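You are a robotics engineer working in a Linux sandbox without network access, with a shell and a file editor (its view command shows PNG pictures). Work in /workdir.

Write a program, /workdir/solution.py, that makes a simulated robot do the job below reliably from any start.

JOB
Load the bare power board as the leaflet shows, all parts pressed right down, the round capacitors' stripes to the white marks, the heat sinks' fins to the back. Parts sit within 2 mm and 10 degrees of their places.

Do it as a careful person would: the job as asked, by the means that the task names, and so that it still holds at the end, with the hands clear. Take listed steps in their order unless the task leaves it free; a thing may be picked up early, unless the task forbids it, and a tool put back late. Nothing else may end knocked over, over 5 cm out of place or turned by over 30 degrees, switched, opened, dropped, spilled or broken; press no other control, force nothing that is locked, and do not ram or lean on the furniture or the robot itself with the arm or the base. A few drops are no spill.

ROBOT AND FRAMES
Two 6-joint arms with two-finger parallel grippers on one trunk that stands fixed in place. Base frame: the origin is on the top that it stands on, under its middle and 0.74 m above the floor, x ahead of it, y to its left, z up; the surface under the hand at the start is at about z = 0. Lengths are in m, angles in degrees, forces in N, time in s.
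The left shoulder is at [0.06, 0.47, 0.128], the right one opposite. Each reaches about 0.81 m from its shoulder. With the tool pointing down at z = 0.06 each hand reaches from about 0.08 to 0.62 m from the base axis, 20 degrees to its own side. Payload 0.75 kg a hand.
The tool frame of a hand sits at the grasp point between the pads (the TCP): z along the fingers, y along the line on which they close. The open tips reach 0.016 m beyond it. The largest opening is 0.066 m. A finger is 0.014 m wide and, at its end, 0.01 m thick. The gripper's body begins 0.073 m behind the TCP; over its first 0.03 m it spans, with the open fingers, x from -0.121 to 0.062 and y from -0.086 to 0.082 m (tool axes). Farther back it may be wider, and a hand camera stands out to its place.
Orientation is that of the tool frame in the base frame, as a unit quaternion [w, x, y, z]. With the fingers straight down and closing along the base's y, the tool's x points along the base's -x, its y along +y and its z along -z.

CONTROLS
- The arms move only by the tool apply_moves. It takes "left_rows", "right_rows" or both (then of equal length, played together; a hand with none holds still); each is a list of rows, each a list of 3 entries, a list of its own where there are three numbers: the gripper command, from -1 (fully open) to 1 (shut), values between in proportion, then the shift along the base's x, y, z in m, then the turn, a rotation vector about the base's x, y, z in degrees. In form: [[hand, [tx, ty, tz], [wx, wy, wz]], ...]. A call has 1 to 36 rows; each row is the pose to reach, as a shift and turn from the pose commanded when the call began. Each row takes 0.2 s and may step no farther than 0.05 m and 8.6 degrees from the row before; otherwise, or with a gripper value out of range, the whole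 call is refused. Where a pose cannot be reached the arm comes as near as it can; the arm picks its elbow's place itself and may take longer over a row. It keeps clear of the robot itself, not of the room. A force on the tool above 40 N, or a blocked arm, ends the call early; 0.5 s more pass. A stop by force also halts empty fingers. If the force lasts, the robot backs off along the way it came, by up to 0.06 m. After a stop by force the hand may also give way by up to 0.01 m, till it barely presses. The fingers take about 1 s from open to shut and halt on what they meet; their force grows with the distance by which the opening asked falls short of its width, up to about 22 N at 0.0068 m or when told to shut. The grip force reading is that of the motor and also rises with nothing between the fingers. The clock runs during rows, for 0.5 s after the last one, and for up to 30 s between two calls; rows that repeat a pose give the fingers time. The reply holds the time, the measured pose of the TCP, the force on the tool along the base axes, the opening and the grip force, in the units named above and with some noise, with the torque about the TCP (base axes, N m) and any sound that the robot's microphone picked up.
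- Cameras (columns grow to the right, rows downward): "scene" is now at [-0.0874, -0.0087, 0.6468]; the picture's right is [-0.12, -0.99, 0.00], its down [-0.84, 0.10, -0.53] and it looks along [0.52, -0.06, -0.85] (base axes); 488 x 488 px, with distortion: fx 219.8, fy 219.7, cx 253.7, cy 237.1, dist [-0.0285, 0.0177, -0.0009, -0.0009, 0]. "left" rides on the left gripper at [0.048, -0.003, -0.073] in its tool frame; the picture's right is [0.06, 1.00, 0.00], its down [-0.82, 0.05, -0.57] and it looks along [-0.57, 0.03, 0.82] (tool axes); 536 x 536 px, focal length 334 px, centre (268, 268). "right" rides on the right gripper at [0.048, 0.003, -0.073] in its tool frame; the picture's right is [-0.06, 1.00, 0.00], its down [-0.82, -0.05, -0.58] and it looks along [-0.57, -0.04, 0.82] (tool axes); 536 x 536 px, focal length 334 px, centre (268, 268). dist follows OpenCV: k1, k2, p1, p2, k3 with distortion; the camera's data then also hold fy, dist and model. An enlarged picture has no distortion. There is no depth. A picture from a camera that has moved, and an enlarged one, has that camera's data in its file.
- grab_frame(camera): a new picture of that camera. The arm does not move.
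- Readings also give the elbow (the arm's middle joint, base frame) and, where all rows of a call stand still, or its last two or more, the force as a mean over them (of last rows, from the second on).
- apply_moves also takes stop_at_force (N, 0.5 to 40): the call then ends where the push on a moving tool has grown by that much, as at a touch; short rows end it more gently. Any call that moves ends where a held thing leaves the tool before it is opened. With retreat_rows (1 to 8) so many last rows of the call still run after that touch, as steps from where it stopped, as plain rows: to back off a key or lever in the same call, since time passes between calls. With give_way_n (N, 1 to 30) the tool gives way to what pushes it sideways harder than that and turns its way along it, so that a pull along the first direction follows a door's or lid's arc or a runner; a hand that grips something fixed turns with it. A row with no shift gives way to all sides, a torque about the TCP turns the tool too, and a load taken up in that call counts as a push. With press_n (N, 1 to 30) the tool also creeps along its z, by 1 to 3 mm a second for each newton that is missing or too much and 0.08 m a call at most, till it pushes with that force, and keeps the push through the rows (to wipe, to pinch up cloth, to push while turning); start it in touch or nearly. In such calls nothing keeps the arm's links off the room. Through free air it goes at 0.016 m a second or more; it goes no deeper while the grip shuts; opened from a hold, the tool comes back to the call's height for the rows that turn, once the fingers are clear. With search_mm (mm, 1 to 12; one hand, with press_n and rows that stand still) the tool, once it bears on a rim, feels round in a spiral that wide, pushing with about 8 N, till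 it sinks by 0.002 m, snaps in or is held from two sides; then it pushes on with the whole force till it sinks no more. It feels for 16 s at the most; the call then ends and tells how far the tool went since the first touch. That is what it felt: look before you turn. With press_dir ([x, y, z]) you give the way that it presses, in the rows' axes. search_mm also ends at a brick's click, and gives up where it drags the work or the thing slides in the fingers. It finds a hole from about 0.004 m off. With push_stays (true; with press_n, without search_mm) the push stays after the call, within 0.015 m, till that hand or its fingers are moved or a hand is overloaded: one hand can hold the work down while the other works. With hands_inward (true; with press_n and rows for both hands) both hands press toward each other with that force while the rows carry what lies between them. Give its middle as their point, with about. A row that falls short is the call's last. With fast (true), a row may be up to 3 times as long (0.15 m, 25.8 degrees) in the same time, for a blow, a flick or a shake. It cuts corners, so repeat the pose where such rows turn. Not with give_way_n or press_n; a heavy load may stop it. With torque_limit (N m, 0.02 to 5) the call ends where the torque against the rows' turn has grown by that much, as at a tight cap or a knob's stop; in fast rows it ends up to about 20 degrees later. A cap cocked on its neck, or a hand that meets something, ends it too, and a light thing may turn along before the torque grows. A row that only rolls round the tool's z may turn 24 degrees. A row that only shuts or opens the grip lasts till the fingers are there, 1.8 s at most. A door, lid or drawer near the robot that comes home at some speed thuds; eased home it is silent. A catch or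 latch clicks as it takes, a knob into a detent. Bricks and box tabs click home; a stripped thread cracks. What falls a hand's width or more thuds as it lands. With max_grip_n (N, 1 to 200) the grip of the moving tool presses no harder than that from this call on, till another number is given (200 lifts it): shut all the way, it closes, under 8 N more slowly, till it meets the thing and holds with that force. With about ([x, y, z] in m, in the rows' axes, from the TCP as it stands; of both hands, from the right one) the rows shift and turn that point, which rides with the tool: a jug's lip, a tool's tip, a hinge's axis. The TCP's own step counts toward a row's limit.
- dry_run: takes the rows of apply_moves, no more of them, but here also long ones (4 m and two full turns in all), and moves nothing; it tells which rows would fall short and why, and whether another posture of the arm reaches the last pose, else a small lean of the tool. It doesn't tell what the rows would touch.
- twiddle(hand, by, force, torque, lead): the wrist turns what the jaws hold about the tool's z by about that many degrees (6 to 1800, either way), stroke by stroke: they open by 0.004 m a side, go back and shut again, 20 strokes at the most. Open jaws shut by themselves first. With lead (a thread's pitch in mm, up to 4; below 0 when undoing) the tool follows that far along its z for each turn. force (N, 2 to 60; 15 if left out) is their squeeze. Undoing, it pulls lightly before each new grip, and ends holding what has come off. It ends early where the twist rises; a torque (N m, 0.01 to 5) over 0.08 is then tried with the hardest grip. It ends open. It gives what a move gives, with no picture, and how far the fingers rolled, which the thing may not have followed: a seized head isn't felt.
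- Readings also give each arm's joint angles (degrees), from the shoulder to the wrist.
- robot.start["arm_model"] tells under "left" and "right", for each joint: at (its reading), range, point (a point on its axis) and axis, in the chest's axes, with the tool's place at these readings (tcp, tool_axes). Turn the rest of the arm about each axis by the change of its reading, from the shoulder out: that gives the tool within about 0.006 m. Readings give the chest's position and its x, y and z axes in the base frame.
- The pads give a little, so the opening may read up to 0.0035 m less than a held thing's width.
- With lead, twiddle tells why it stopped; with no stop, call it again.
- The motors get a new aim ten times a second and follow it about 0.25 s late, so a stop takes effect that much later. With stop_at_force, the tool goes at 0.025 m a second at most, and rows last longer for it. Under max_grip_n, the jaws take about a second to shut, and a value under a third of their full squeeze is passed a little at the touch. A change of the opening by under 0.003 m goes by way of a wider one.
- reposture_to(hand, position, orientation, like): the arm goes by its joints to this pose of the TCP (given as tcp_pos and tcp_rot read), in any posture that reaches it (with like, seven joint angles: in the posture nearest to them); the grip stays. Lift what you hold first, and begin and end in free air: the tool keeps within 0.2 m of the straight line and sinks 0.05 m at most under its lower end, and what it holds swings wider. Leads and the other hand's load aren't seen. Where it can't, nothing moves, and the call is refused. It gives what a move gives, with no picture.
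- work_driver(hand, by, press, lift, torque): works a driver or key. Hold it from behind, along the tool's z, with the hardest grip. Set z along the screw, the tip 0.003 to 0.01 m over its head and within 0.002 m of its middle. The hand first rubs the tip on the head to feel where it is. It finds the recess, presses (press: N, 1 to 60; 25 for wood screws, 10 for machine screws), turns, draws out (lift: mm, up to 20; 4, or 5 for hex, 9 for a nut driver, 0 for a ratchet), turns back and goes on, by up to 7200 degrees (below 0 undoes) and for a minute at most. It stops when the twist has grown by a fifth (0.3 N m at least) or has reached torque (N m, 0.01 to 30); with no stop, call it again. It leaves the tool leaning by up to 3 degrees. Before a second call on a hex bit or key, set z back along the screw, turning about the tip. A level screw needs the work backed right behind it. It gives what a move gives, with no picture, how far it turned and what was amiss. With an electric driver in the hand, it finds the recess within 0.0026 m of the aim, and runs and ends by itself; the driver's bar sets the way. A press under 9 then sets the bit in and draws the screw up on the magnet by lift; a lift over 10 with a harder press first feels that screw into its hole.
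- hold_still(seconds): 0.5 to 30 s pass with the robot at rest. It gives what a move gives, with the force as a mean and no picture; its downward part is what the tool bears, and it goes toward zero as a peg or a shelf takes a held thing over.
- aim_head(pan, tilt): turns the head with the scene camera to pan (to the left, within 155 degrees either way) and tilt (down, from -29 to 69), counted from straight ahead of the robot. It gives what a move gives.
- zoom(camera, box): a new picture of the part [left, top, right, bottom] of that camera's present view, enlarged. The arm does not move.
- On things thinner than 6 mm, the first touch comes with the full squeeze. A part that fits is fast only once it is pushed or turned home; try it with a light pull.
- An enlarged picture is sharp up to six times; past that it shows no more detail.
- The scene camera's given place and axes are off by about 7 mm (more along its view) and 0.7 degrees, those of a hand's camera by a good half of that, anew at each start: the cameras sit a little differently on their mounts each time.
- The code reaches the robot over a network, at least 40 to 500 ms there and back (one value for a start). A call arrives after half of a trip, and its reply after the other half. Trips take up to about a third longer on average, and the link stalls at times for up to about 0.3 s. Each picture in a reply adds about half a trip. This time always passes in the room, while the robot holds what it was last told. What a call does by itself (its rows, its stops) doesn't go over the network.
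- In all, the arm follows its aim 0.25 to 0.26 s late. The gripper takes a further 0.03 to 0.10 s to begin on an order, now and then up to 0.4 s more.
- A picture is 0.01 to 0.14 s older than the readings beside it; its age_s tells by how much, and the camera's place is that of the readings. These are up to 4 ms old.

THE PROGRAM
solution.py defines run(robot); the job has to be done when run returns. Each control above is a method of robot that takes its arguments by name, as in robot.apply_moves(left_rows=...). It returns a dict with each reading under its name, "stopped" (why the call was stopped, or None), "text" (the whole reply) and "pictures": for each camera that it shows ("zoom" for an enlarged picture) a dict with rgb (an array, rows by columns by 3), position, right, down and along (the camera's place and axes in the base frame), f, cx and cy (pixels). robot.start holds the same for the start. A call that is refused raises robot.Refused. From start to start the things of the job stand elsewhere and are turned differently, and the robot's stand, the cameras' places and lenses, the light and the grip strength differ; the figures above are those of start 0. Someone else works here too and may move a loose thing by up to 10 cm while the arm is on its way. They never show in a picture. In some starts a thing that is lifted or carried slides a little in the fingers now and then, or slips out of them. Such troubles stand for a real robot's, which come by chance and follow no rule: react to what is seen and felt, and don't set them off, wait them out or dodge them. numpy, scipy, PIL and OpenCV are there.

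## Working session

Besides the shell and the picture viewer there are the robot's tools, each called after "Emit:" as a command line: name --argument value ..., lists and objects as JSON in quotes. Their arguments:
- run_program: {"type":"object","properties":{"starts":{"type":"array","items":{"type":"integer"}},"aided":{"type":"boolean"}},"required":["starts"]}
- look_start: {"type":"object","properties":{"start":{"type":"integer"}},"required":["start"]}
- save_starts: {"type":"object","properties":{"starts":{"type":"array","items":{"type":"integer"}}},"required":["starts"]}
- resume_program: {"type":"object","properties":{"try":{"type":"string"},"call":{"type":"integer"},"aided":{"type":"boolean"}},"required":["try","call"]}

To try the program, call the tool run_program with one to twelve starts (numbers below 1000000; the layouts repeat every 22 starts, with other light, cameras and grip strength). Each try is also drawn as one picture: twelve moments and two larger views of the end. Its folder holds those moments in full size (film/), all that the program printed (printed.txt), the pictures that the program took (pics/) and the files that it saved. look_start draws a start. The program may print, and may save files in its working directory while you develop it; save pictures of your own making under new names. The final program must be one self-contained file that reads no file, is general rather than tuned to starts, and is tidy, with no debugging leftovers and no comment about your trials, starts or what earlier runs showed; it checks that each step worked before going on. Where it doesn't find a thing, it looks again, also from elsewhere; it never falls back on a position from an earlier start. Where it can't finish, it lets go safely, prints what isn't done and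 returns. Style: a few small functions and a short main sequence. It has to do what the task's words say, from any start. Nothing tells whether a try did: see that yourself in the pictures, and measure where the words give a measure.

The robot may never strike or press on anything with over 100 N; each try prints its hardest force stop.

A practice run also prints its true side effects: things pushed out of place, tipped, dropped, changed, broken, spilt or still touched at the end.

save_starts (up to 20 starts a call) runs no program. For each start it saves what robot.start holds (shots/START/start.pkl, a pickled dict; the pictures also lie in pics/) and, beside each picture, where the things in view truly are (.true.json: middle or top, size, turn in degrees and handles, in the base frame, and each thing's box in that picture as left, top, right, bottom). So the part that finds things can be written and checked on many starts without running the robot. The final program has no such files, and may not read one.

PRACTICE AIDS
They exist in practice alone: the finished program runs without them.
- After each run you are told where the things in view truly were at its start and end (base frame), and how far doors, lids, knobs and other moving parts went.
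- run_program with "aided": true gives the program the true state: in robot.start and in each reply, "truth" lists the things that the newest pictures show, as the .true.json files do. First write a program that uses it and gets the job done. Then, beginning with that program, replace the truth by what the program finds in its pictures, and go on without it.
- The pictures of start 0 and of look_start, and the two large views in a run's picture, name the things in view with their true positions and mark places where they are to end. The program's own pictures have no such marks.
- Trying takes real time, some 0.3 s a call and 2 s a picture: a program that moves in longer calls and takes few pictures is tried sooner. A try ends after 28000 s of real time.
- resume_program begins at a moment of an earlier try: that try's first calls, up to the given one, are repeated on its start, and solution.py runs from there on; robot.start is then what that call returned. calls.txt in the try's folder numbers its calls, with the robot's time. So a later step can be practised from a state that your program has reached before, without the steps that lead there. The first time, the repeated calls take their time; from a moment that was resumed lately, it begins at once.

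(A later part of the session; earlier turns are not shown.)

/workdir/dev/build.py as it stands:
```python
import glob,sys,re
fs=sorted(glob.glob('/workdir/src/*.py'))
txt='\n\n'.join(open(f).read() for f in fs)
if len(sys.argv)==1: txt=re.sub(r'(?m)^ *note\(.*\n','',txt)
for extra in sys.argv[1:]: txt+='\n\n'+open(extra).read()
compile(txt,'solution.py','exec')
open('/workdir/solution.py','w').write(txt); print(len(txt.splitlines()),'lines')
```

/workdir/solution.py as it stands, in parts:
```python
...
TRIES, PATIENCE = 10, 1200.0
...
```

Emit:
run_program --starts '[47,69,91,113,135]' --aided true

```text
start 47: the program ran to its end; ended at 6 s after 1 calls; force stops 0; side effects: screen cloth is still touched; picture: runs/030_start47/film.png
truly, at the start (base frame, m): bare power board middle [0.35, -0.035, 0.026], turned -90.0 degrees; main transformer middle [0.46, 0.443, 0.017], turned -5.0 degrees; standby transformer middle [0.209, -0.261, 0.019], turned -144.0 degrees; output capacitor middle [0.27, -0.188, 0.015], turned 95.0 degrees; output capacitor middle [0.35, -0.42, 0.025], turned -90.0 degrees; output capacitor middle [0.35, 0.265, 0.025], turned -90.0 degrees; line choke middle [0.138, 0.149, 0.009], turned 38.0 degrees; ring choke middle [0.454, -0.491, 0.011], turned 38.0 degrees; mains capacitor middle [0.445, -0.25, 0.022], turned -90.0 degrees; mains capacitor middle [0.165, -0.219, 0.006], turned 118.0 degrees; relay middle [0.378, -0.197, 0.015], turned -154.0 degrees; bridge rectifier middle [0.13, 0.117, 0.003], turned 132.0 degrees; mains header middle [0.167, 0.033, 0.005], turned 7.0 degrees; output header middle [0.354, -0.478, 0.012], turned 41.0 degrees; heat sink middle [0.499, 0.236, 0.022], turned -15.0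 degrees; heat sink middle [0.198, -0.471, 0.022], turned -101.0 degrees
truly, at the end (base frame, m): bare power board middle [0.35, -0.035, 0.026], turned -90.0 degrees; main transformer middle [0.46, 0.443, 0.017], turned -5.0 degrees; standby transformer middle [0.209, -0.261, 0.019], turned -144.0 degrees; output capacitor middle [0.27, -0.188, 0.015], turned 95.0 degrees; output capacitor middle [0.35, -0.42, 0.025], turned -90.0 degrees; output capacitor middle [0.35, 0.265, 0.025], turned -90.0 degrees; line choke middle [0.138, 0.149, 0.009], turned 38.0 degrees; ring choke middle [0.454, -0.491, 0.011], turned 38.0 degrees; mains capacitor middle [0.445, -0.25, 0.022], turned -90.0 degrees; mains capacitor middle [0.165, -0.219, 0.006], turned 118.0 degrees; relay middle [0.378, -0.197, 0.015], turned -154.0 degrees; bridge rectifier middle [0.13, 0.117, 0.003], turned 132.0 degrees; mains header middle [0.167, 0.033, 0.005], turned 7.0 degrees; output header middle [0.354, -0.478, 0.012], turned 41.0 degrees; heat sink middle [0.499, 0.236, 0.022], turned -15.0 degrees; heat sink middle [0.198, -0.471, 0.022], turned -101.0 degrees

start 69: the program crashed; ended at 11 s after 6 calls; force stops 0; side effects: none; picture: runs/030_start69/film.png
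truly, at the start (base frame, m): bare power board middle [0.35, -0.035, 0.026], turned -90.0 degrees; main transformer middle [0.46, 0.443, 0.017], turned -5.0 degrees; standby transformer middle [0.209, -0.261, 0.019], turned -144.0 degrees; output capacitor middle [0.27, -0.188, 0.015], turned 95.0 degrees; output capacitor middle [0.35, -0.42, 0.025], turned -90.0 degrees; output capacitor middle [0.35, 0.265, 0.025], turned -90.0 degrees; line choke middle [0.138, 0.149, 0.009], turned 38.0 degrees; ring choke middle [0.454, -0.492, 0.011], turned 38.0 degrees; mains capacitor middle [0.445, -0.25, 0.022], turned -90.0 degrees; mains capacitor middle [0.165, -0.22, 0.006], turned 118.0 degrees; relay middle [0.378, -0.197, 0.015], turned -154.0 degrees; bridge rectifier middle [0.13, 0.116, 0.003], turned 132.0 degrees; mains header middle [0.167, 0.033, 0.005], turned 7.0 degrees; output header middle [0.353, -0.479, 0.012], turned 41.0 degrees; heat sink middle [0.499, 0.236, 0.022], turned -15.0 degrees; heat sink middle [0.197, -0.471, 0.022], turned -101.0 degrees
truly, at the end (base frame, m): bare power board middle [0.35, -0.035, 0.026], turned -90.0 degrees; main transformer middle [0.46, 0.443, 0.017], turned -5.0 degrees; standby transformer middle [0.209, -0.261, 0.019], turned -144.0 degrees; output capacitor middle [0.27, -0.188, 0.015], turned 95.0 degrees; output capacitor middle [0.35, -0.42, 0.025], turned -90.0 degrees; output capacitor middle [0.35, 0.265, 0.025], turned -90.0 degrees; line choke middle [0.138, 0.149, 0.009], turned 38.0 degrees; ring choke middle [0.454, -0.492, 0.011], turned 38.0 degrees; mains capacitor middle [0.445, -0.25, 0.022], turned -90.0 degrees; mains capacitor middle [0.165, -0.22, 0.006], turned 118.0 degrees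; relay middle [0.378, -0.197, 0.015], turned -154.0 degrees; bridge rectifier middle [0.13, 0.116, 0.003], turned 132.0 degrees; mains header middle [0.167, 0.033, 0.005], turned 7.0 degrees; output header middle [0.353, -0.479, 0.012], turned 41.0 degrees; heat sink middle [0.499, 0.236, 0.022], turned -15.0 degrees; heat sink middle [0.197, -0.471, 0.022], turned -101.0 degrees
Traceback (most recent call last):
  File "solution.py", line 2494, in run
    try: _run(ROBOT[0])
         ~~~~^^^^^^^^^^
  File "solution.py", line 2408, in run
    robot.aim_head(pan=75,tilt=55); r=robot.zoom(camera='scene',box=[120,120,370,370])
    ~~~~~~~~~~~~~~^^^^^^^^^^^^^^^^
  File "solution.py", line 2420, in g
    r=f(**k); s.n+=1; s.t=r.get("time",s.t); s.last=r; return r
Refused: no such method

start 91: the program crashed; ended at 7 s after 6 calls; force stops 0; side effects: none; picture: runs/030_start91/film.png
truly, at the start (base frame, m): bare power board middle [0.35, -0.035, 0.026], turned -90.0 degrees; main transformer middle [0.46, 0.443, 0.017], turned -5.0 degrees; standby transformer middle [0.209, -0.261, 0.019], turned -144.0 degrees; output capacitor middle [0.27, -0.188, 0.015], turned 95.0 degrees; output capacitor middle [0.35, -0.42, 0.025], turned -90.0 degrees; output capacitor middle [0.35, 0.265, 0.025], turned -90.0 degrees; line choke middle [0.138, 0.149, 0.009], turned 38.0 degrees; ring choke middle [0.454, -0.491, 0.011], turned 38.0 degrees; mains capacitor middle [0.445, -0.25, 0.022], turned -90.0 degrees; mains capacitor middle [0.165, -0.219, 0.006], turned 118.0 degrees; relay middle [0.378, -0.197, 0.015], turned -154.0 degrees; bridge rectifier middle [0.13, 0.117, 0.003], turned 132.0 degrees; mains header middle [0.167, 0.033,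 0.005], turned 7.0 degrees; output header middle [0.354, -0.478, 0.012], turned 41.0 degrees; heat sink middle [0.499, 0.236, 0.022], turned -15.0 degrees; heat sink middle [0.198, -0.471, 0.022], turned -101.0 degrees
truly, at the end (base frame, m): bare power board middle [0.35, -0.035, 0.026], turned -90.0 degrees; main transformer middle [0.46, 0.443, 0.017], turned -5.0 degrees; standby transformer middle [0.209, -0.261, 0.019], turned -144.0 degrees; output capacitor middle [0.27, -0.188, 0.015], turned 95.0 degrees; output capacitor middle [0.35, -0.42, 0.025], turned -90.0 degrees; output capacitor middle [0.35, 0.265, 0.025], turned -90.0 degrees; line choke middle [0.138, 0.149, 0.009], turned 38.0 degrees; ring choke middle [0.454, -0.491, 0.011], turned 38.0 degrees; mains capacitor middle [0.445, -0.25, 0.022], turned -90.0 degrees; mains capacitor middle [0.165, -0.219, 0.006], turned 118.0 degrees; relay middle [0.378, -0.197, 0.015], turned -154.0 degrees; bridge rectifier middle [0.13, 0.117, 0.003], turned 132.0 degrees; mains header middle [0.167, 0.033, 0.005], turned 7.0 degrees; output header middle [0.354, -0.478, 0.012], turned 41.0 degrees; heat sink middle [0.499, 0.236, 0.022], turned -15.0 degrees; heat sink middle [0.198, -0.471, 0.022], turned -101.0 degrees
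Traceback (most recent call last):
  File "solution.py", line 2494, in run
    try: _run(ROBOT[0])
         ~~~~^^^^^^^^^^
  File "solution.py", line 2408, in run
    robot.aim_head(pan=75,tilt=55); r=robot.zoom(camera='scene',box=[120,120,370,370])
    ~~~~~~~~~~~~~~^^^^^^^^^^^^^^^^
  File "solution.py", line 2420, in g
    r=f(**k); s.n+=1; s.t=r.get("time",s.t); s.last=r; return r
Refused: no such method

start 113: the program crashed; ended at 8 s after 6 calls; force stops 0; side effects: screen cloth is still touched; picture: runs/030_start113/film.png
truly, at the start (base frame, m): bare power board middle [0.35, -0.035, 0.026], turned -90.0 degrees; main transformer middle [0.46, 0.443, 0.017], turned -5.0 degrees; standby transformer middle [0.209, -0.261, 0.019], turned -144.0 degrees; output capacitor middle [0.27, -0.188, 0.015], turned 95.0 degrees; output capacitor middle [0.35, -0.42, 0.025], turned -90.0 degrees; output capacitor middle [0.35, 0.265, 0.025], turned -90.0 degrees; line choke middle [0.138, 0.149, 0.009], turned 38.0 degrees; ring choke middle [0.454, -0.491, 0.011], turned 38.0 degrees; mains capacitor middle [0.445, -0.25, 0.022], turned -90.0 degrees; mains capacitor middle [0.165, -0.219, 0.006], turned 118.0 degrees; relay middle [0.378, -0.197, 0.015], turned -154.0 degrees; bridge rectifier middle [0.13, 0.117, 0.003], turned 132.0 degrees; mains header middle [0.167, 0.033, 0.005], turned 7.0 degrees; output header middle [0.354, -0.478, 0.012], turned 41.0 degrees; reservoir capacitor middle [0.274, 0.126, 0.024], turned -180.0 degrees; ceramic fuse middle [0.488, 0.103, 0.01], turned 176.0 degrees
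truly, at the end (base frame, m): bare power board middle [0.35, -0.035, 0.026], turned -90.0 degrees; main transformer middle [0.46, 0.443, 0.017], turned -5.0 degrees; standby transformer middle [0.209, -0.261, 0.019], turned -144.0 degrees; output capacitor middle [0.27, -0.188, 0.015], turned 95.0 degrees; output capacitor middle [0.35, -0.42, 0.025], turned -90.0 degrees; output capacitor middle [0.35, 0.265, 0.025], turned -90.0 degrees; line choke middle [0.138, 0.149, 0.009], turned 38.0 degrees; ring choke middle [0.454, -0.491, 0.011], turned 38.0 degrees; mains capacitor middle [0.445, -0.25, 0.022], turned -90.0 degrees; mains capacitor middle [0.165, -0.219, 0.006], turned 118.0 degrees; relay middle [0.378, -0.197, 0.015], turned -154.0 degrees; bridge rectifier middle [0.13, 0.117, 0.003], turned 132.0 degrees; mains header middle [0.167, 0.033, 0.005], turned 7.0 degrees; output header middle [0.354, -0.478, 0.012], turned 41.0 degrees; heat sink middle [0.499, 0.236, 0.022], turned -15.0 degrees; heat sink middle [0.198, -0.471, 0.022], turned -101.0 degrees
Traceback (most recent call last):
  File "solution.py", line 2494, in run
    try: _run(ROBOT[0])
         ~~~~^^^^^^^^^^
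  File "solution.py", line 2408, in run
    robot.aim_head(pan=75,tilt=55); r=robot.zoom(camera='scene',box=[120,120,370,370])
    ~~~~~~~~~~~~~~^^^^^^^^^^^^^^^^
  File "solution.py", line 2420, in g
    r=f(**k); s.n+=1; s.t=r.get("time",s.t); s.last=r; return r
Refused: no such method

start 135: the program crashed; ended at 8 s after 6 calls; force stops 0; side effects: screen cloth is still touched; picture: runs/030_start135/film.png
truly, at the start (base frame, m): bare power board middle [0.35, -0.035, 0.026], turned -90.0 degrees; main transformer middle [0.46, 0.443, 0.017], turned -5.0 degrees; standby transformer middle [0.209, -0.261, 0.019], turned -144.0 degrees; output capacitor middle [0.27, -0.188, 0.015], turned 95.0 degrees; output capacitor middle [0.35, -0.42, 0.025], turned -90.0 degrees; output capacitor middle [0.35, 0.265, 0.025], turned -90.0 degrees; line choke middle [0.138, 0.149, 0.009], turned 38.0 degrees; ring choke middle [0.454, -0.491, 0.011], turned 38.0 degrees; mains capacitor middle [0.445, -0.25, 0.022], turned -90.0 degrees; mains capacitor middle [0.165, -0.219, 0.006], turned 118.0 degrees; relay middle [0.378, -0.197, 0.015], turned -154.0 degrees; bridge rectifier middle [0.13, 0.117, 0.003], turned 132.0 degrees; mains header middle [0.167, 0.033, 0.005], turned 7.0 degrees; output header middle [0.354, -0.478, 0.012], turned 41.0 degrees; heat sink middle [0.499, 0.236, 0.022], turned -15.0 degrees; heat sink middle [0.198, -0.471, 0.022], turned -101.0 degrees
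truly, at the end (base frame, m): bare power board middle [0.35, -0.035, 0.026], turned -90.0 degrees; main transformer middle [0.46, 0.443, 0.017], turned -5.0 degrees; standby transformer middle [0.209, -0.261, 0.019], turned -144.0 degrees; output capacitor middle [0.27, -0.188, 0.015], turned 95.0 degrees; output capacitor middle [0.35, -0.42, 0.025], turned -90.0 degrees; output capacitor middle [0.35, 0.265, 0.025], turned -90.0 degrees; line choke middle [0.138, 0.149, 0.009], turned 38.0 degrees; ring choke middle [0.454, -0.491, 0.011], turned 38.0 degrees; mains capacitor middle [0.445, -0.25, 0.022], turned -90.0 degrees; mains capacitor middle [0.165, -0.219, 0.006], turned 118.0 degrees; relay middle [0.378, -0.197, 0.015], turned -154.0 degrees; bridge rectifier middle [0.13, 0.117, 0.003], turned 132.0 degrees; mains header middle [0.167, 0.033, 0.005], turned 7.0 degrees; output header middle [0.354, -0.478, 0.012], turned 41.0 degrees; heat sink middle [0.499, 0.236, 0.022], turned -15.0 degrees; heat sink middle [0.198, -0.471, 0.022], turned -101.0 degrees
Traceback (most recent call last):
  File "solution.py", line 2494, in run
    try: _run(ROBOT[0])
         ~~~~^^^^^^^^^^
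  File "solution.py", line 2408, in run
    robot.aim_head(pan=75,tilt=55); r=robot.zoom(camera='scene',box=[120,120,370,370])
    ~~~~~~~~~~~~~~^^^^^^^^^^^^^^^^
  File "solution.py", line 2420, in g
    r=f(**k); s.n+=1; s.t=r.get("time",s.t); s.last=r; return r
Refused: no such method
```

View /tmp/m.png

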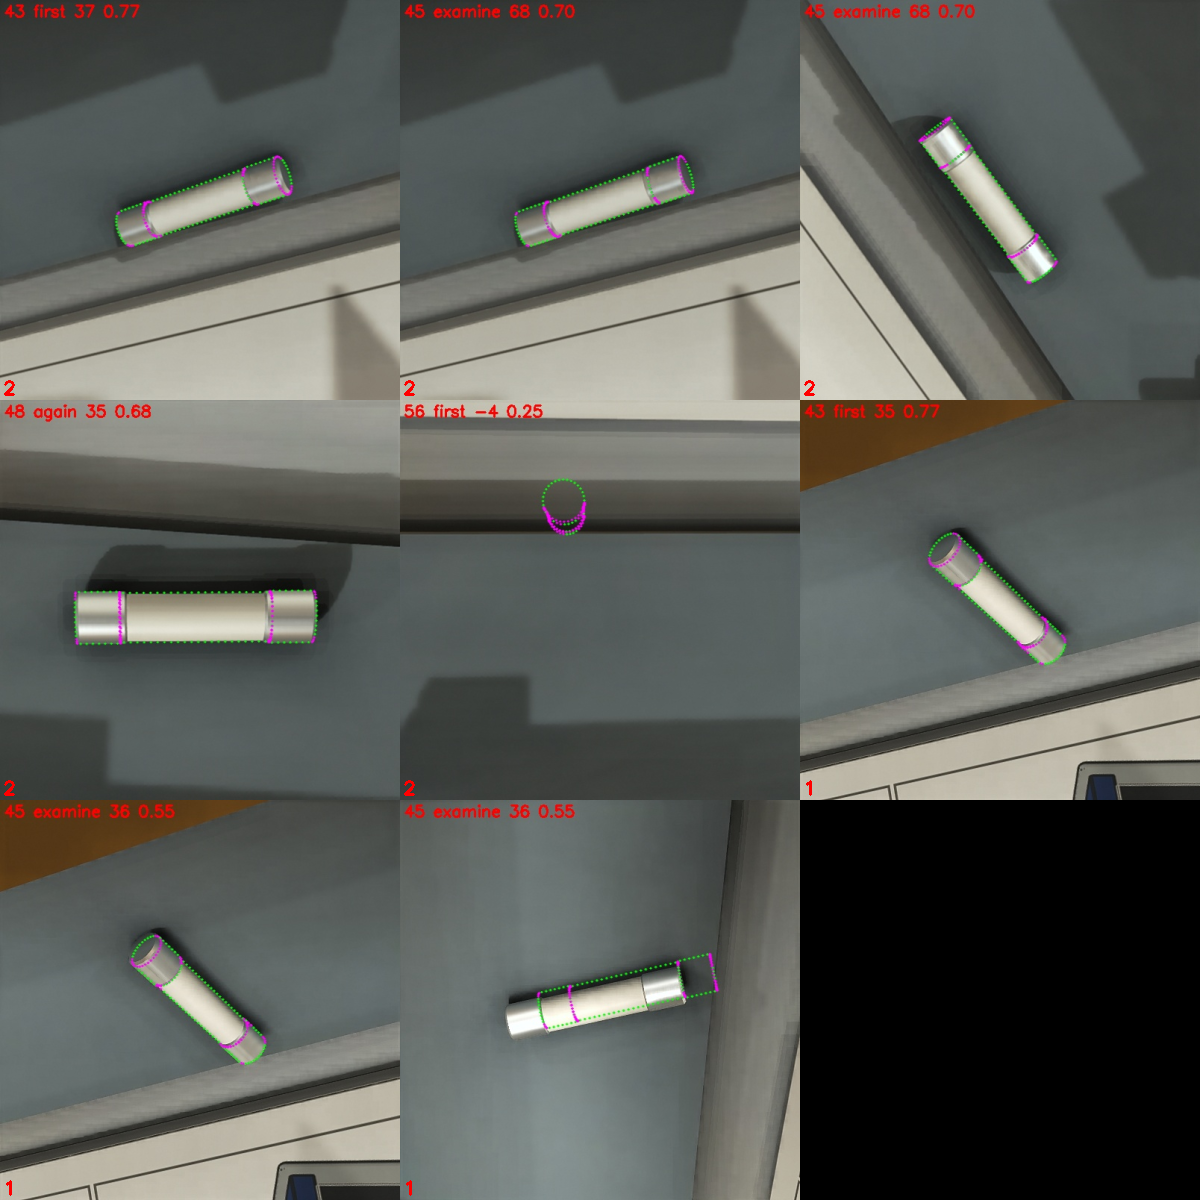

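```bash
cd /workdir; python3 dev/build.py dev/harness.py; cd dev; (timeout 170 python3 sim.py 3 0.02 2>&1 | grep -E "trying|seated$|not done|sim time|Error|Traceback|File" | tail -12); cd ..; python3 dev/build.py dev/harness.py
```

```text
2482 lines
all parts are seated
sim time 1129 calls 612 cpu 104
2482 lines
```

```bash
cd /workdir; cp -r src dev/src_031
rm -f STOP; (nohup sh -c 'sleep 9300; touch /workdir/STOP' >/dev/null 2>&1 &); tail -5 solution.py
```

```text
    _run=run
    def run(robot):
        sys.stdout=open('log.txt','w',buffering=1); ROBOT[0]=Proxy(robot)
        try: _run(ROBOT[0])
        except Exception: traceback.print_exc(file=sys.stdout); raise
```

Emit:
run_program --starts '[156,159,163,167,168,169,170,171,172,173,174,175]'

```text
start 156: the program ran to its end; ended at 2038 s after 996 calls; force stops 0; side effects: none; picture: runs/031_start156/film.png
truly, at the start (base frame, m): bare power board middle [0.35, 0.015, 0.026], turned -90.0 degrees; main transformer middle [0.37, 0.48, 0.021], turned -74.0 degrees; standby transformer middle [0.547, -0.36, 0.012], turned -9.0 degrees; output capacitor middle [0.35, -0.2, 0.025], turned -90.0 degrees; output capacitor middle [0.392, -0.432, 0.015], turned -67.0 degrees; output capacitor middle [0.35, 0.315, 0.025], turned -90.0 degrees; line choke middle [0.348, 0.177, 0.016], turned -172.0 degrees; mains capacitor middle [0.445, -0.2, 0.022], turned -90.0 degrees; mains capacitor middle [0.153, -0.217, 0.006], turned 74.0 degrees; relay middle [0.419, -0.423, 0.015], turned -110.0 degrees; bridge rectifier middle [0.499, 0.221, 0.01], turned -173.0 degrees; mains header middle [0.48, 0.159, 0.012], turned -29.0 degrees; output header middle [0.528, -0.254, 0.005],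 turned -167.0 degrees; heat sink middle [0.521, 0.317, 0.013], turned -144.0 degrees; heat sink middle [0.24, -0.325, 0.032], turned 17.0 degrees; reservoir capacitor middle [0.16, 0.282, 0.012], turned 89.0 degrees
truly, at the end (base frame, m): bare power board middle [0.349, 0.013, 0.026], turned -90.0 degrees; main transformer middle [0.365, 0.006, 0.05], turned 90.0 degrees; standby transformer middle [0.28, -0.034, 0.045], turned -90.0 degrees; output capacitor middle [0.366, -0.049, 0.047], turned -90.0 degrees; output capacitor middle [0.366, -0.088, 0.047], turned -90.0 degrees; output capacitor middle [0.319, -0.089, 0.047], turned -88.0 degrees; line choke middle [0.318, 0.109, 0.047], turned 90.0 degrees; ring choke middle [0.319, -0.041, 0.048], turned 90.0 degrees; mains capacitor middle [0.319, 0.059, 0.044], turned -90.0 degrees; mains capacitor middle [0.279, 0.013, 0.044], turned 90.0 degrees; relay middle [0.318, 0.01, 0.043], turned 90.0 degrees; bridge rectifier middle [0.412, 0.112, 0.044], turned -90.0 degrees; mains header middle [0.279, 0.117, 0.041], turned 90.0 degrees; output header middle [0.28, -0.087, 0.041], turned -90.0 degrees; heat sink middle [0.415, 0.049, 0.05], turned -90.0 degrees; heat sink middle [0.415, -0.026, 0.05], turned -90.0 degrees

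start 159: the program ran to its end; ended at 2310 s after 1146 calls; force stops 0; side effects: none; picture: runs/031_start159/film.png
truly, at the start (base frame, m): bare power board middle [0.358, 0.022, 0.026], turned 99.0 degrees; main transformer middle [0.157, 0.294, 0.017], turned -75.0 degrees; standby transformer middle [0.319, -0.47, 0.012], turned 64.0 degrees; output capacitor middle [0.375, -0.141, 0.015], turned -177.0 degrees; output capacitor middle [0.411, -0.452, 0.015], turned 85.0 degrees; output capacitor middle [0.35, 0.315, 0.025], turned -90.0 degrees; ring choke middle [0.167, 0.038, 0.007], turned -168.0 degrees; mains capacitor middle [0.539, -0.244, 0.006], turned 108.0 degrees; mains capacitor middle [0.204, -0.219, 0.013], turned 70.0 degrees; relay middle [0.506, -0.178, 0.018], turned -90.0 degrees; bridge rectifier middle [0.504, 0.346, 0.01], turned 143.0 degrees; mains header middle [0.389, 0.456, 0.012], turned 66.0 degrees; output header middle [0.206, -0.277, 0.012], turned -10.0 degrees; heat sink middle [0.447, 0.315, 0.028], turned -90.0 degrees; heat sink middle [0.199, -0.364, 0.015], turned 89.0 degrees; reservoir capacitor middle [0.161, 0.184, 0.012], turned -119.0 degrees
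truly, at the end (base frame, m): bare power board middle [0.353, 0.022, 0.026], turned 98.0 degrees; main transformer middle [0.335, 0.028, 0.05], turned -82.0 degrees; standby transformer middle [0.414, 0.078, 0.045], turned 98.0 degrees; output capacitor middle [0.327, 0.081, 0.047], turned 99.0 degrees; output capacitor middle [0.321, 0.121, 0.047], turned 99.0 degrees; output capacitor middle [0.368, 0.127, 0.047], turned 98.0 degrees; line choke middle [0.396, -0.069, 0.047], turned 98.0 degrees; ring choke middle [0.375, 0.08, 0.048], turned -82.0 degrees; mains capacitor middle [0.421, 0.032, 0.044], turned -82.0 degrees; mains capacitor middle [0.389, -0.019, 0.044], turned -82.0 degrees; relay middle [0.382, 0.03, 0.043], turned -82.0 degrees; bridge rectifier middle [0.304, -0.084, 0.044], turned -82.0 degrees; mains header middle [0.436, -0.071, 0.041], turned 98.0 degrees; output header middle [0.407, 0.131, 0.041], turned -82.0 degrees; heat sink middle [0.292, -0.022, 0.05], turned 98.0 degrees; heat sink middle [0.282, 0.052, 0.05], turned 98.0 degrees

start 163: the program ran to its end; ended at 2876 s after 1256 calls; force stops 0; side effects: none; picture: runs/031_start163/film.png
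truly, at the start (base frame, m): bare power board middle [0.403, 0.023, 0.026], turned -88.0 degrees; main transformer middle [0.537, 0.334, 0.02], turned 172.0 degrees; standby transformer middle [0.148, -0.32, 0.012], turned -144.0 degrees; output capacitor middle [0.35, -0.2, 0.025], turned -90.0 degrees; output capacitor middle [0.36, -0.425, 0.015], turned -62.0 degrees; output capacitor middle [0.35, 0.315, 0.025], turned -90.0 degrees; line choke middle [0.168, 0.098, 0.009], turned -65.0 degrees; ring choke middle [0.162, -0.238, 0.007], turned 90.0 degrees; mains capacitor middle [0.472, -0.173, 0.022], turned -51.0 degrees; mains capacitor middle [0.161, -0.184, 0.006], turned 74.0 degrees; relay middle [0.273, -0.016, 0.018], turned 118.0 degrees; bridge rectifier middle [0.189, 0.308, 0.01], turned -110.0 degrees; output header middle [0.487, -0.273, 0.017], turned 173.0 degrees; heat sink middle [0.516, 0.277, 0.013], turned 99.0 degrees; heat sink middle [0.271, -0.462, 0.008], turned -6.0 degrees; reservoir capacitor middle [0.16, 0.226, 0.02], turned 46.0 degrees
truly, at the end (base frame, m): bare power board middle [0.399, 0.024, 0.026], turned -87.0 degrees; main transformer middle [0.416, 0.017, 0.05], turned -87.0 degrees; standby transformer middle [0.332, -0.026, 0.045], turned 93.0 degrees; output capacitor middle [0.42, -0.077, 0.047], turned -86.0 degrees; output capacitor middle [0.373, -0.079, 0.047], turned -88.0 degrees; output capacitor middle [0.418, -0.037, 0.047], turned -91.0 degrees; line choke middle [0.364, 0.119, 0.047], turned -87.0 degrees; ring choke middle [0.371, -0.031, 0.048], turned -87.0 degrees; mains capacitor middle [0.366, 0.069, 0.044], turned 92.0 degrees; mains capacitor middle [0.33, 0.021, 0.044], turned -87.0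 degrees; relay middle [0.368, 0.019, 0.043], turned 92.0 degrees; bridge rectifier middle [0.458, 0.125, 0.044], turned -87.0 degrees; mains header middle [0.325, 0.125, 0.041], turned 93.0 degrees; output header middle [0.334, -0.079, 0.041], turned -87.0 degrees; heat sink middle [0.467, -0.013, 0.05], turned -87.0 degrees; heat sink middle [0.463, 0.062, 0.05], turned -87.0 degrees

start 167: the program ran to its end; ended at 1550 s after 665 calls; force stops 0; side effects: none; picture: runs/031_start167/film.png
truly, at the start (base frame, m): bare power board middle [0.3, 0.065, 0.026], turned -90.0 degrees; main transformer middle [0.442, 0.351, 0.026], turned 175.0 degrees; standby transformer middle [0.373, -0.401, 0.012], turned -48.0 degrees; output capacitor middle [0.3, -0.15, 0.025], turned -90.0 degrees; output capacitor middle [0.258, -0.405, 0.015], turned 132.0 degrees; output capacitor middle [0.3, 0.365, 0.025], turned -90.0 degrees; line choke middle [0.152, 0.359, 0.016], turned -35.0 degrees; ring choke middle [0.269, -0.09, 0.02], turned -1.0 degrees; mains capacitor middle [0.355, -0.09, 0.015], turned 3.0 degrees; mains capacitor middle [0.108, -0.124, 0.006], turned 112.0 degrees; relay middle [0.205, -0.094, 0.018], turned 24.0 degrees; bridge rectifier middle [0.239, 0.233, 0.01], turned 85.0 degrees; mains header middle [0.077, 0.273, 0.005], turned -175.0 degrees; output header middle [0.179, -0.407, 0.005], turned -159.0 degrees; heat sink middle [0.473, 0.427, 0.008], turned -89.0 degrees; heat sink middle [0.114, -0.24, 0.012], turned 150.0 degrees
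truly, at the end (base frame, m): bare power board middle [0.3, 0.065, 0.026], turned -90.0 degrees; main transformer middle [0.442, 0.351, 0.026], turned 175.0 degrees; standby transformer middle [0.373, -0.401, 0.012], turned -48.0 degrees; output capacitor middle [0.3, -0.15, 0.025], turned -90.0 degrees; output capacitor middle [0.258, -0.405, 0.015], turned 132.0 degrees; output capacitor middle [0.3, 0.365, 0.025], turned -90.0 degrees; line choke middle [0.152, 0.359, 0.016], turned -35.0 degrees; ring choke middle [0.269, -0.09, 0.02], turned -1.0 degrees; mains capacitor middle [0.355, -0.09, 0.015], turned 3.0 degrees; mains capacitor middle [0.108, -0.124, 0.006], turned 112.0 degrees; relay middle [0.205, -0.094, 0.018], turned 24.0 degrees; bridge rectifier middle [0.239, 0.233, 0.01], turned 85.0 degrees; mains header middle [0.077, 0.273, 0.005], turned -175.0 degrees; output header middle [0.179, -0.407, 0.005], turned -159.0 degrees; heat sink middle [0.473, 0.427, 0.008], turned -89.0 degrees; heat sink middle [0.114, -0.24, 0.012], turned 150.0 degrees

start 168: the program ran to its end; ended at 2220 s after 1140 calls; force stops 0; side effects: none; picture: runs/031_start168/film.png
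truly, at the start (base frame, m): bare power board middle [0.35, 0.115, 0.026], turned -90.0 degrees; main transformer middle [0.392, 0.555, 0.024], turned 15.0 degrees; standby transformer middle [0.293, -0.374, 0.01], turned -26.0 degrees; output capacitor middle [0.293, -0.049, 0.015], turned -1.0 degrees; output capacitor middle [0.33, -0.347, 0.008], turned 19.0 degrees; output capacitor middle [0.35, 0.415, 0.025], turned -90.0 degrees; line choke middle [0.536, 0.382, 0.009], turned -22.0 degrees; ring choke middle [0.529, -0.213, 0.007], turned 20.0 degrees; mains capacitor middle [0.506, -0.084, 0.013], turned 13.0 degrees; mains capacitor middle [0.214, -0.069, 0.017], turned 46.0 degrees; relay middle [0.211, -0.374, 0.008], turned 141.0 degrees; mains header middle [0.405, 0.282, 0.012], turned 0.0 degrees; output header middle [0.426, -0.322, 0.012], turned -134.0 degrees; heat sink middle [0.508, 0.448, 0.015], turned 89.0 degrees; heat sink middle [0.218, -0.188, 0.021], turned -98.0 degrees; reservoir capacitor middle [0.176, 0.367, 0.017], turned 87.0 degrees
truly, at the end (base frame, m): bare power board middle [0.349, 0.116, 0.026], turned -90.0 degrees; main transformer middle [0.365, 0.108, 0.05], turned -90.0 degrees; standby transformer middle [0.28, 0.069, 0.045], turned 90.0 degrees; output capacitor middle [0.366, 0.054, 0.047], turned -91.0 degrees; output capacitor middle [0.319, 0.014, 0.047], turned -91.0 degrees; output capacitor middle [0.366, 0.013, 0.047], turned -90.0 degrees; line choke middle [0.318, 0.212, 0.047], turned 90.0 degrees; ring choke middle [0.319, 0.062, 0.048], turned -90.0 degrees; mains capacitor middle [0.318, 0.162, 0.044], turned -90.0 degrees; mains capacitor middle [0.28, 0.116, 0.044], turned -91.0 degrees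; relay middle [0.318, 0.112, 0.043], turned 91.0 degrees; bridge rectifier middle [0.412, 0.214, 0.044], turned 90.0 degrees; mains header middle [0.279, 0.22, 0.041], turned 90.0 degrees; output header middle [0.28, 0.016, 0.041], turned 90.0 degrees; heat sink middle [0.415, 0.151, 0.05], turned -90.0 degrees; heat sink middle [0.415, 0.076, 0.05], turned -90.0 degrees

start 169: the program ran to its end; ended at 2287 s after 1147 calls; force stops 0; side effects: none; picture: runs/031_start169/film.png
truly, at the start (base frame, m): bare power board middle [0.35, 0.065, 0.026], turned -90.0 degrees; main transformer middle [0.142, 0.356, 0.017], turned 103.0 degrees; standby transformer middle [0.488, -0.152, 0.019], turned 94.0 degrees; output capacitor middle [0.297, -0.091, 0.018], turned -47.0 degrees; output capacitor middle [0.35, -0.32, 0.025], turned -90.0 degrees; output capacitor middle [0.35, 0.365, 0.025], turned -90.0 degrees; line choke middle [0.458, 0.389, 0.026], turned 77.0 degrees; ring choke middle [0.526, -0.257, 0.007], turned -92.0 degrees; mains capacitor middle [0.446, -0.109, 0.017], turned 0.0 degrees; mains capacitor middle [0.162, -0.089, 0.006], turned 33.0 degrees; relay middle [0.481, -0.038, 0.018], turned 169.0 degrees; bridge rectifier middle [0.443, 0.5, 0.01], turned -1.0 degrees; mains header middle [0.47, 0.119, 0.012], turned 138.0 degrees; output header middle [0.21, -0.205, 0.012], turned 53.0 degrees; heat sink middle [0.502, 0.379, 0.017], turned 120.0 degrees; heat sink middle [0.163, -0.283, 0.008], turned 168.0 degrees
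truly, at the end (base frame, m): bare power board middle [0.342, 0.064, 0.026], turned -89.0 degrees; main transformer middle [0.359, 0.057, 0.05], turned -89.0 degrees; standby transformer middle [0.273, 0.016, 0.045], turned -89.0 degrees; output capacitor middle [0.36, 0.003, 0.047], turned -89.0 degrees; output capacitor middle [0.314, -0.038, 0.047], turned -89.0 degrees; output capacitor middle [0.361, -0.037, 0.047], turned -89.0 degrees; line choke middle [0.31, 0.16, 0.047], turned 91.0 degrees; ring choke middle [0.313, 0.01, 0.048], turned -89.0 degrees; mains capacitor middle [0.311, 0.11, 0.044], turned -89.0 degrees; mains capacitor middle [0.273, 0.063, 0.044], turned -89.0 degrees; relay middle [0.312, 0.06, 0.043], turned -89.0 degrees; bridge rectifier middle [0.404, 0.164, 0.044], turned 91.0 degrees; mains header middle [0.271, 0.167, 0.041], turned -89.0 degrees; output header middle [0.275, -0.037, 0.041], turned -89.0 degrees; heat sink middle [0.407, 0.101, 0.05], turned -90.0 degrees; heat sink middle [0.409, 0.026, 0.05], turned -89.0 degrees

start 170: the program ran to its end; ended at 683 s after 221 calls; force stops 0; side effects: none; picture: runs/031_start170/film.png
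truly, at the start (base frame, m): bare power board middle [0.35, 0.015, 0.026], turned -90.0 degrees; main transformer middle [0.44, 0.474, 0.02], turned 30.0 degrees; standby transformer middle [0.527, -0.251, 0.01], turned 70.0 degrees; output capacitor middle [0.35, -0.2, 0.025], turned -90.0 degrees; output capacitor middle [0.309, -0.486, 0.008], turned 58.0 degrees; output capacitor middle [0.35, 0.315, 0.025], turned -90.0 degrees; line choke middle [0.203, 0.368, 0.016], turned 75.0 degrees; ring choke middle [0.158, -0.267, 0.007], turned 127.0 degrees; mains capacitor middle [0.445, -0.2, 0.022], turned -90.0 degrees; mains capacitor middle [0.14, -0.2, 0.006], turned 156.0 degrees; relay middle [0.282, -0.484, 0.011], turned -18.0 degrees; bridge rectifier middle [0.185, 0.303, 0.009], turned -43.0 degrees; mains header middle [0.541, 0.24, 0.005], turned 42.0 degrees; output header middle [0.508, -0.389, 0.012], turned 24.0 degrees; heat sink middle [0.447, 0.315, 0.028], turned -90.0 degrees; heat sink middle [0.181, -0.328, 0.013], turned -72.0 degrees
truly, at the end (base frame, m): bare power board middle [0.35, 0.015, 0.026], turned -90.0 degrees; main transformer middle [0.44, 0.474, 0.02], turned 30.0 degrees; standby transformer middle [0.527, -0.251, 0.01], turned 70.0 degrees; output capacitor middle [0.35, -0.2, 0.025], turned -90.0 degrees; output capacitor middle [0.309, -0.486, 0.008], turned 58.0 degrees; output capacitor middle [0.35, 0.315, 0.025], turned -90.0 degrees; line choke middle [0.203, 0.368, 0.016], turned 75.0 degrees; ring choke middle [0.158, -0.267, 0.007], turned 127.0 degrees; mains capacitor middle [0.445, -0.2, 0.022], turned -90.0 degrees; mains capacitor middle [0.14, -0.2, 0.006], turned 156.0 degrees; relay middle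 [0.282, -0.484, 0.011], turned -18.0 degrees; bridge rectifier middle [0.185, 0.303, 0.009], turned -43.0 degrees; mains header middle [0.541, 0.24, 0.005], turned 42.0 degrees; output header middle [0.508, -0.389, 0.012], turned 24.0 degrees; heat sink middle [0.447, 0.315, 0.028], turned -90.0 degrees; heat sink middle [0.181, -0.328, 0.013], turned -72.0 degrees

start 171: the program ran to its end; ended at 2426 s after 1170 calls; force stops 0; side effects: none; picture: runs/031_start171/film.png
truly, at the start (base frame, m): bare power board middle [0.35, 0.015, 0.026], turned -90.0 degrees; main transformer middle [0.515, 0.444, 0.02], turned -74.0 degrees; standby transformer middle [0.549, -0.223, 0.012], turned -93.0 degrees; output capacitor middle [0.35, -0.2, 0.025], turned -90.0 degrees; output capacitor middle [0.292, -0.45, 0.008], turned 169.0 degrees; output capacitor middle [0.35, 0.315, 0.025], turned -90.0 degrees; line choke middle [0.484, 0.031, 0.016], turned -119.0 degrees; ring choke middle [0.499, -0.373, 0.014], turned 29.0 degrees; mains capacitor middle [0.447, -0.147, 0.013], turned 167.0 degrees; mains capacitor middle [0.175, -0.208, 0.006], turned 178.0 degrees; relay middle [0.175, -0.291, 0.011], turned 40.0 degrees; bridge rectifier middle [0.337, 0.484, 0.003], turned 173.0 degrees; output header middle [0.172, -0.382, 0.005], turned 30.0 degrees; heat sink middle [0.532, 0.335, 0.012], turned -14.0 degrees; heat sink middle [0.197, -0.442, 0.014], turned 162.0 degrees; reservoir capacitor middle [0.207, 0.491, 0.02], turned -111.0 degrees
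truly, at the end (base frame, m): bare power board middle [0.348, 0.014, 0.026], turned -90.0 degrees; main transformer middle [0.365, 0.007, 0.05], turned -90.0 degrees; standby transformer middle [0.279, -0.033, 0.045], turned 91.0 degrees; output capacitor middle [0.365, -0.088, 0.047], turned -90.0 degrees; output capacitor middle [0.318, -0.087, 0.047], turned -91.0 degrees; output capacitor middle [0.365, -0.047, 0.047], turned -90.0 degrees; line choke middle [0.318, 0.111, 0.047], turned -90.0 degrees; ring choke middle [0.318, -0.04, 0.048], turned -90.0 degrees; mains capacitor middle [0.318, 0.061, 0.044], turned -90.0 degrees; mains capacitor middle [0.279, 0.014, 0.044], turned 90.0 degrees; relay middle [0.318, 0.01, 0.043], turned 90.0 degrees; bridge rectifier middle [0.412, 0.113, 0.044], turned 90.0 degrees; mains header middle [0.279, 0.118, 0.041], turned 90.0 degrees; output header middle [0.28, -0.086, 0.041], turned 90.0 degrees; heat sink middle [0.414, -0.026, 0.05], turned -90.0 degrees; heat sink middle [0.414, 0.049, 0.05], turned -90.0 degrees

start 172: the program ran to its end; ended at 2715 s after 1274 calls; force stops 0; side effects: none; picture: runs/031_start172/film.png
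truly, at the start (base frame, m): bare power board middle [0.341, 0.105, 0.026], turned -90.0 degrees; main transformer middle [0.338, 0.587, 0.02], turned 100.0 degrees; standby transformer middle [0.428, -0.376, 0.012], turned -38.0 degrees; output capacitor middle [0.343, -0.055, 0.015], turned 1.0 degrees; output capacitor middle [0.35, -0.405, 0.008], turned 73.0 degrees; output capacitor middle [0.345, 0.376, 0.026], turned 90.0 degrees; line choke middle [0.47, 0.126, 0.016], turned -172.0 degrees; mains capacitor middle [0.475, -0.064, 0.013], turned 25.0 degrees; mains capacitor middle [0.181, -0.129, 0.015], turned 180.0 degrees; relay middle [0.184, -0.255, 0.018], turned -88.0 degrees; bridge rectifier middle [0.483, 0.171, 0.01], turned -139.0 degrees; output header middle [0.169, -0.198, 0.012], turned 7.0 degrees; heat sink middle [0.542, 0.444, 0.008], turned -135.0 degrees; heat sink middle [0.236, -0.336, 0.022], turned 65.0 degrees; reservoir capacitor middle [0.249, 0.461, 0.03], turned 69.0 degrees; ceramic fuse middle [0.288, -0.09, 0.018], turned -92.0 degrees
truly, at the end (base frame, m): bare power board middle [0.332, 0.109, 0.026], turned -90.0 degrees; main transformer middle [0.349, 0.101, 0.05], turned -90.0 degrees; standby transformer middle [0.263, 0.063, 0.045], turned 90.0 degrees; output capacitor middle [0.302, 0.007, 0.047], turned -90.0 degrees; output capacitor middle [0.349, 0.047, 0.047], turned -91.0 degrees; output capacitor middle [0.349, 0.007, 0.047], turned -90.0 degrees; line choke middle [0.302, 0.205, 0.047], turned -91.0 degrees; ring choke middle [0.302, 0.055, 0.048], turned -89.0 degrees; mains capacitor middle [0.263, 0.109, 0.044], turned -90.0 degrees; mains capacitor middle [0.302, 0.155, 0.044], turned -90.0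 degrees; relay middle [0.302, 0.105, 0.043], turned -90.0 degrees; bridge rectifier middle [0.396, 0.207, 0.044], turned 89.0 degrees; mains header middle [0.263, 0.213, 0.041], turned -91.0 degrees; output header middle [0.263, 0.009, 0.041], turned -90.0 degrees; heat sink middle [0.398, 0.144, 0.05], turned -90.0 degrees; heat sink middle [0.398, 0.069, 0.05], turned -90.0 degrees

start 173: the program ran to its end; ended at 2132 s after 1051 calls; force stops 0; side effects: none; picture: runs/031_start173/film.png
truly, at the start (base frame, m): bare power board middle [0.35, 0.015, 0.026], turned -90.0 degrees; main transformer middle [0.54, 0.429, 0.017], turned 109.0 degrees; standby transformer middle [0.156, -0.26, 0.012], turned 9.0 degrees; output capacitor middle [0.364, -0.147, 0.015], turned 178.0 degrees; output capacitor middle [0.446, -0.508, 0.008], turned -61.0 degrees; output capacitor middle [0.35, 0.315, 0.025], turned -90.0 degrees; line choke middle [0.393, 0.494, 0.015], turned 156.0 degrees; ring choke middle [0.172, -0.006, 0.007], turned -98.0 degrees; mains capacitor middle [0.486, -0.224, 0.016], turned -104.0 degrees; mains capacitor middle [0.166, -0.212, 0.006], turned 90.0 degrees; relay middle [0.212, -0.081, 0.018], turned 176.0 degrees; bridge rectifier middle [0.13, 0.13, 0.003], turned -167.0 degrees; mains header middle [0.412, 0.475, 0.008], turned -177.0 degrees; output header middle [0.131, -0.24, 0.005], turned -126.0 degrees; heat sink middle [0.531, 0.282, 0.009], turned 78.0 degrees; heat sink middle [0.238, -0.402, 0.028], turned 161.0 degrees
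truly, at the end (base frame, m): bare power board middle [0.348, 0.011, 0.026], turned -90.0 degrees; main transformer middle [0.365, 0.004, 0.05], turned 90.0 degrees; standby transformer middle [0.28, -0.036, 0.045], turned 90.0 degrees; output capacitor middle [0.366, -0.05, 0.047], turned -90.0 degrees; output capacitor middle [0.319, -0.091, 0.047], turned -90.0 degrees; output capacitor middle [0.366, -0.091, 0.047], turned -90.0 degrees; line choke middle [0.318, 0.107, 0.047], turned 91.0 degrees; ring choke middle [0.319, -0.043, 0.048], turned 91.0 degrees; mains capacitor middle [0.318, 0.057, 0.044], turned 90.0 degrees; mains capacitor middle [0.279, 0.011, 0.044], turned 90.0 degrees; relay middle [0.318, 0.007, 0.043], turned 90.0 degrees; bridge rectifier middle [0.412, 0.11, 0.044], turned -88.0 degrees; mains header middle [0.279, 0.115, 0.041], turned -89.0 degrees; output header middle [0.28, -0.089, 0.041], turned -89.0 degrees; heat sink middle [0.414, 0.047, 0.05], turned -90.0 degrees; heat sink middle [0.415, -0.028, 0.05], turned -89.0 degrees

start 174: the program ran to its end; ended at 2600 s after 1024 calls; force stops 0; side effects: none; picture: runs/031_start174/film.png
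truly, at the start (base frame, m): bare power board middle [0.35, 0.115, 0.026], turned -90.0 degrees; main transformer middle [0.529, 0.414, 0.018], turned 77.0 degrees; standby transformer middle [0.169, -0.313, 0.012], turned -57.0 degrees; output capacitor middle [0.292, -0.053, 0.015], turned 38.0 degrees; output capacitor middle [0.35, -0.27, 0.025], turned -90.0 degrees; output capacitor middle [0.35, 0.415, 0.025], turned -90.0 degrees; line choke middle [0.492, 0.581, 0.009], turned -151.0 degrees; ring choke middle [0.173, -0.018, 0.007], turned -65.0 degrees; mains capacitor middle [0.445, -0.1, 0.022], turned -90.0 degrees; mains capacitor middle [0.185, -0.071, 0.015], turned 46.0 degrees; relay middle [0.122, -0.063, 0.011], turned 152.0 degrees; bridge rectifier middle [0.209, 0.129, 0.013], turned -59.0 degrees; mains header middle [0.249, 0.282, 0.012], turned 172.0 degrees; output header middle [0.546, -0.182, 0.005], turned 159.0 degrees; heat sink middle [0.447, 0.415, 0.028], turned -90.0 degrees; heat sink middle [0.169, -0.161, 0.012], turned 2.0 degrees
truly, at the end (base frame, m): bare power board middle [0.348, 0.114, 0.026], turned -90.0 degrees; main transformer middle [0.365, 0.107, 0.05], turned 90.0 degrees; standby transformer middle [0.28, 0.067, 0.045], turned 90.0 degrees; output capacitor middle [0.319, 0.012, 0.047], turned -89.0 degrees; output capacitor middle [0.366, 0.013, 0.047], turned -90.0 degrees; output capacitor middle [0.366, 0.053, 0.047], turned -90.0 degrees; line choke middle [0.318, 0.21, 0.047], turned -90.0 degrees; ring choke middle [0.319, 0.06, 0.048], turned 90.0 degrees; mains capacitor middle [0.279, 0.114, 0.044], turned -90.0 degrees; mains capacitor middle [0.318, 0.16, 0.044], turned 90.0 degrees;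 relay middle [0.318, 0.11, 0.043], turned 90.0 degrees; bridge rectifier middle [0.412, 0.213, 0.044], turned 91.0 degrees; mains header middle [0.279, 0.218, 0.041], turned -90.0 degrees; output header middle [0.28, 0.014, 0.041], turned 90.0 degrees; heat sink middle [0.415, 0.075, 0.05], turned -90.0 degrees; heat sink middle [0.414, 0.15, 0.05], turned -90.0 degrees

start 175: the program ran to its end; ended at 3117 s after 1905 calls; force stops 0; side effects: none; picture: runs/031_start175/film.png
truly, at the start (base frame, m): bare power board middle [0.35, 0.115, 0.026], turned -90.0 degrees; main transformer middle [0.54, 0.48, 0.017], turned 121.0 degrees; standby transformer middle [0.467, -0.374, 0.012], turned -63.0 degrees; output capacitor middle [0.35, -0.1, 0.025], turned -90.0 degrees; output capacitor middle [0.391, -0.347, 0.008], turned 23.0 degrees; line choke middle [0.391, 0.56, 0.016], turned 101.0 degrees; ring choke middle [0.163, 0.04, 0.007], turned -138.0 degrees; mains capacitor middle [0.537, -0.171, 0.006], turned -67.0 degrees; mains capacitor middle [0.255, -0.1, 0.022], turned -90.0 degrees; relay middle [0.156, -0.01, 0.01], turned 0.0 degrees; bridge rectifier middle [0.189, 0.094, 0.01], turned -88.0 degrees; mains header middle [0.474, 0.208, 0.012], turned 42.0 degrees; output header middle [0.498, -0.311, 0.012], turned -3.0 degrees; heat sink middle [0.516, 0.391, 0.013], turned 96.0 degrees; heat sink middle [0.29, -0.315, 0.021], turned 17.0 degrees; reservoir capacitor middle [0.212, 0.241, 0.02], turned -20.0 degrees
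truly, at the end (base frame, m): bare power board middle [0.35, 0.116, 0.026], turned -90.0 degrees; main transformer middle [0.54, 0.48, 0.017], turned 121.0 degrees; standby transformer middle [0.28, 0.069, 0.045], turned -90.0 degrees; output capacitor middle [0.319, 0.014, 0.047], turned -90.0 degrees; output capacitor middle [0.367, 0.014, 0.047], turned -91.0 degrees; output capacitor middle [0.366, 0.054, 0.047], turned -90.0 degrees; line choke middle [0.319, 0.212, 0.047], turned -90.0 degrees; ring choke middle [0.319, 0.062, 0.048], turned 90.0 degrees; mains capacitor middle [0.28, 0.116, 0.044], turned 90.0 degrees; mains capacitor middle [0.319, 0.162, 0.044], turned -90.0 degrees; relay middle [0.319, 0.112, 0.043], turned -90.0 degrees; bridge rectifier middle [0.413, 0.214, 0.044], turned 91.0 degrees; mains header middle [0.28, 0.22, 0.041], turned -90.0 degrees; output header middle [0.28, 0.016, 0.041], turned 90.0 degrees; heat sink middle [0.516, 0.391, 0.013], turned 96.0 degrees; heat sink middle [0.29, -0.315, 0.02], turned 17.0 degrees
```

```bash
cd /workdir; pkill -f "sleep 9300"; rm -f STOP; for d in runs/031_*; do echo "== $d $(tail -1 $d/log.txt | cut -c1-120) snaps $(grep heard $d/log.txt | tail -1 | awk '{print $NF}') $(grep checkpoint $d/log.txt | tail -1 | cut -d' ' -f9-)"; grep "trying again" $d/log.txt | sort | uniq -c | sort -rn | head -7; done
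```

```text
== runs/031_start156 all parts are seated snaps 6 cpu 747 rss 226 wall 05:11
== runs/031_start159 all parts are seated snaps 6 cpu 820 rss 233 wall 05:17
      3 the reservoir capacitor could not be lined up; trying again
      1 the line choke has moved; trying again
      1 the fuse cannot be passed on; trying again
== runs/031_start163 all parts are seated snaps 6 cpu 909 rss 231 wall 05:25
      1 the standby transformer could not be lined up; trying again
      1 the ring choke has slid in the fingers; trying again
      1 the fuse cover lies badly in the fingers; trying again
      1 the fingers did not get round the mains capacitor; trying again
== runs/031_start167 not done: fuse, fuse cover, output header, mains header, bridge rectifier, relay, mains capacitor, mains capacitor, ring snaps  cpu 625 rss 221 wall 04:54
      9 no way was found to use the fuse; trying again
      1 the fingers missed the fuse; trying again
== runs/031_start168 all parts are seated snaps 6 cpu 832 rss 231 wall 05:16
      1 the ring choke has moved; trying again
      1 the reservoir capacitor has slid in the fingers; trying again
      1 the fingers missed the mains capacitor; trying again
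== runs/031_start169 all parts are seated snaps 6 cpu 790 rss 227 wall 05:17
      2 the mains header lies badly in the fingers; trying again
      2 the line choke has slipped out of the fingers; trying again
      1 the output capacitor lies badly in the fingers; trying again
== runs/031_start170 not done: fuse, fuse cover, output header, mains header, bridge rectifier, relay, mains capacitor, mains capacitor, ring snaps  cpu 368 rss 222 wall 04:32
      5 the fuse has moved; trying again
      2 there is no room to grasp the fuse; trying again
      2 the fingers did not get round the fuse; trying again
      1 the fingers missed the fuse; trying again
== runs/031_start171 all parts are seated snaps 6 cpu 772 rss 226 wall 05:17
      2 the fuse cover lies badly in the fingers; trying again
      1 the output capacitor cannot be passed on; trying again
      1 a step is out of the right arm's reach; trying again
== runs/031_start172 all parts are seated snaps 6 cpu 870 rss 231 wall 05:22
      3 the bridge rectifier is not seen from the other hand; trying again
      1 the mains header has not stayed in its place; trying again
      1 the fingers did not get round the mains capacitor; trying again
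      1 the fingers did not get round the fuse; trying again
      1 no way was found to use the mains header; trying again
== runs/031_start173 all parts are seated snaps 6 cpu 816 rss 228 wall 05:15
      2 the output capacitor has moved; trying again
      1 there is no room to grasp the output capacitor; trying again
      1 the heat sink lies badly in the fingers; trying again
      1 the fingers did not get round the output capacitor; trying again
== runs/031_start174 all parts are seated snaps 6 cpu 828 rss 234 wall 05:23
      6 the line choke has moved; trying again
      1 the fingers did not get round the output capacitor; trying again
== runs/031_start175 not done: main transformer, heat sink, heat sink, reservoir capacitor, reservoir capacitor snaps 2 cpu 1078 rss 235 wall 05:33
      6 no main transformer was found; trying again
      2 the fuse cover lies badly in the fingers; trying again
      1 the mains header lies badly in the fingers; trying again
      1 the mains header cannot be passed on; trying again
      1 the fingers did not get round the fuse cover; trying again
```

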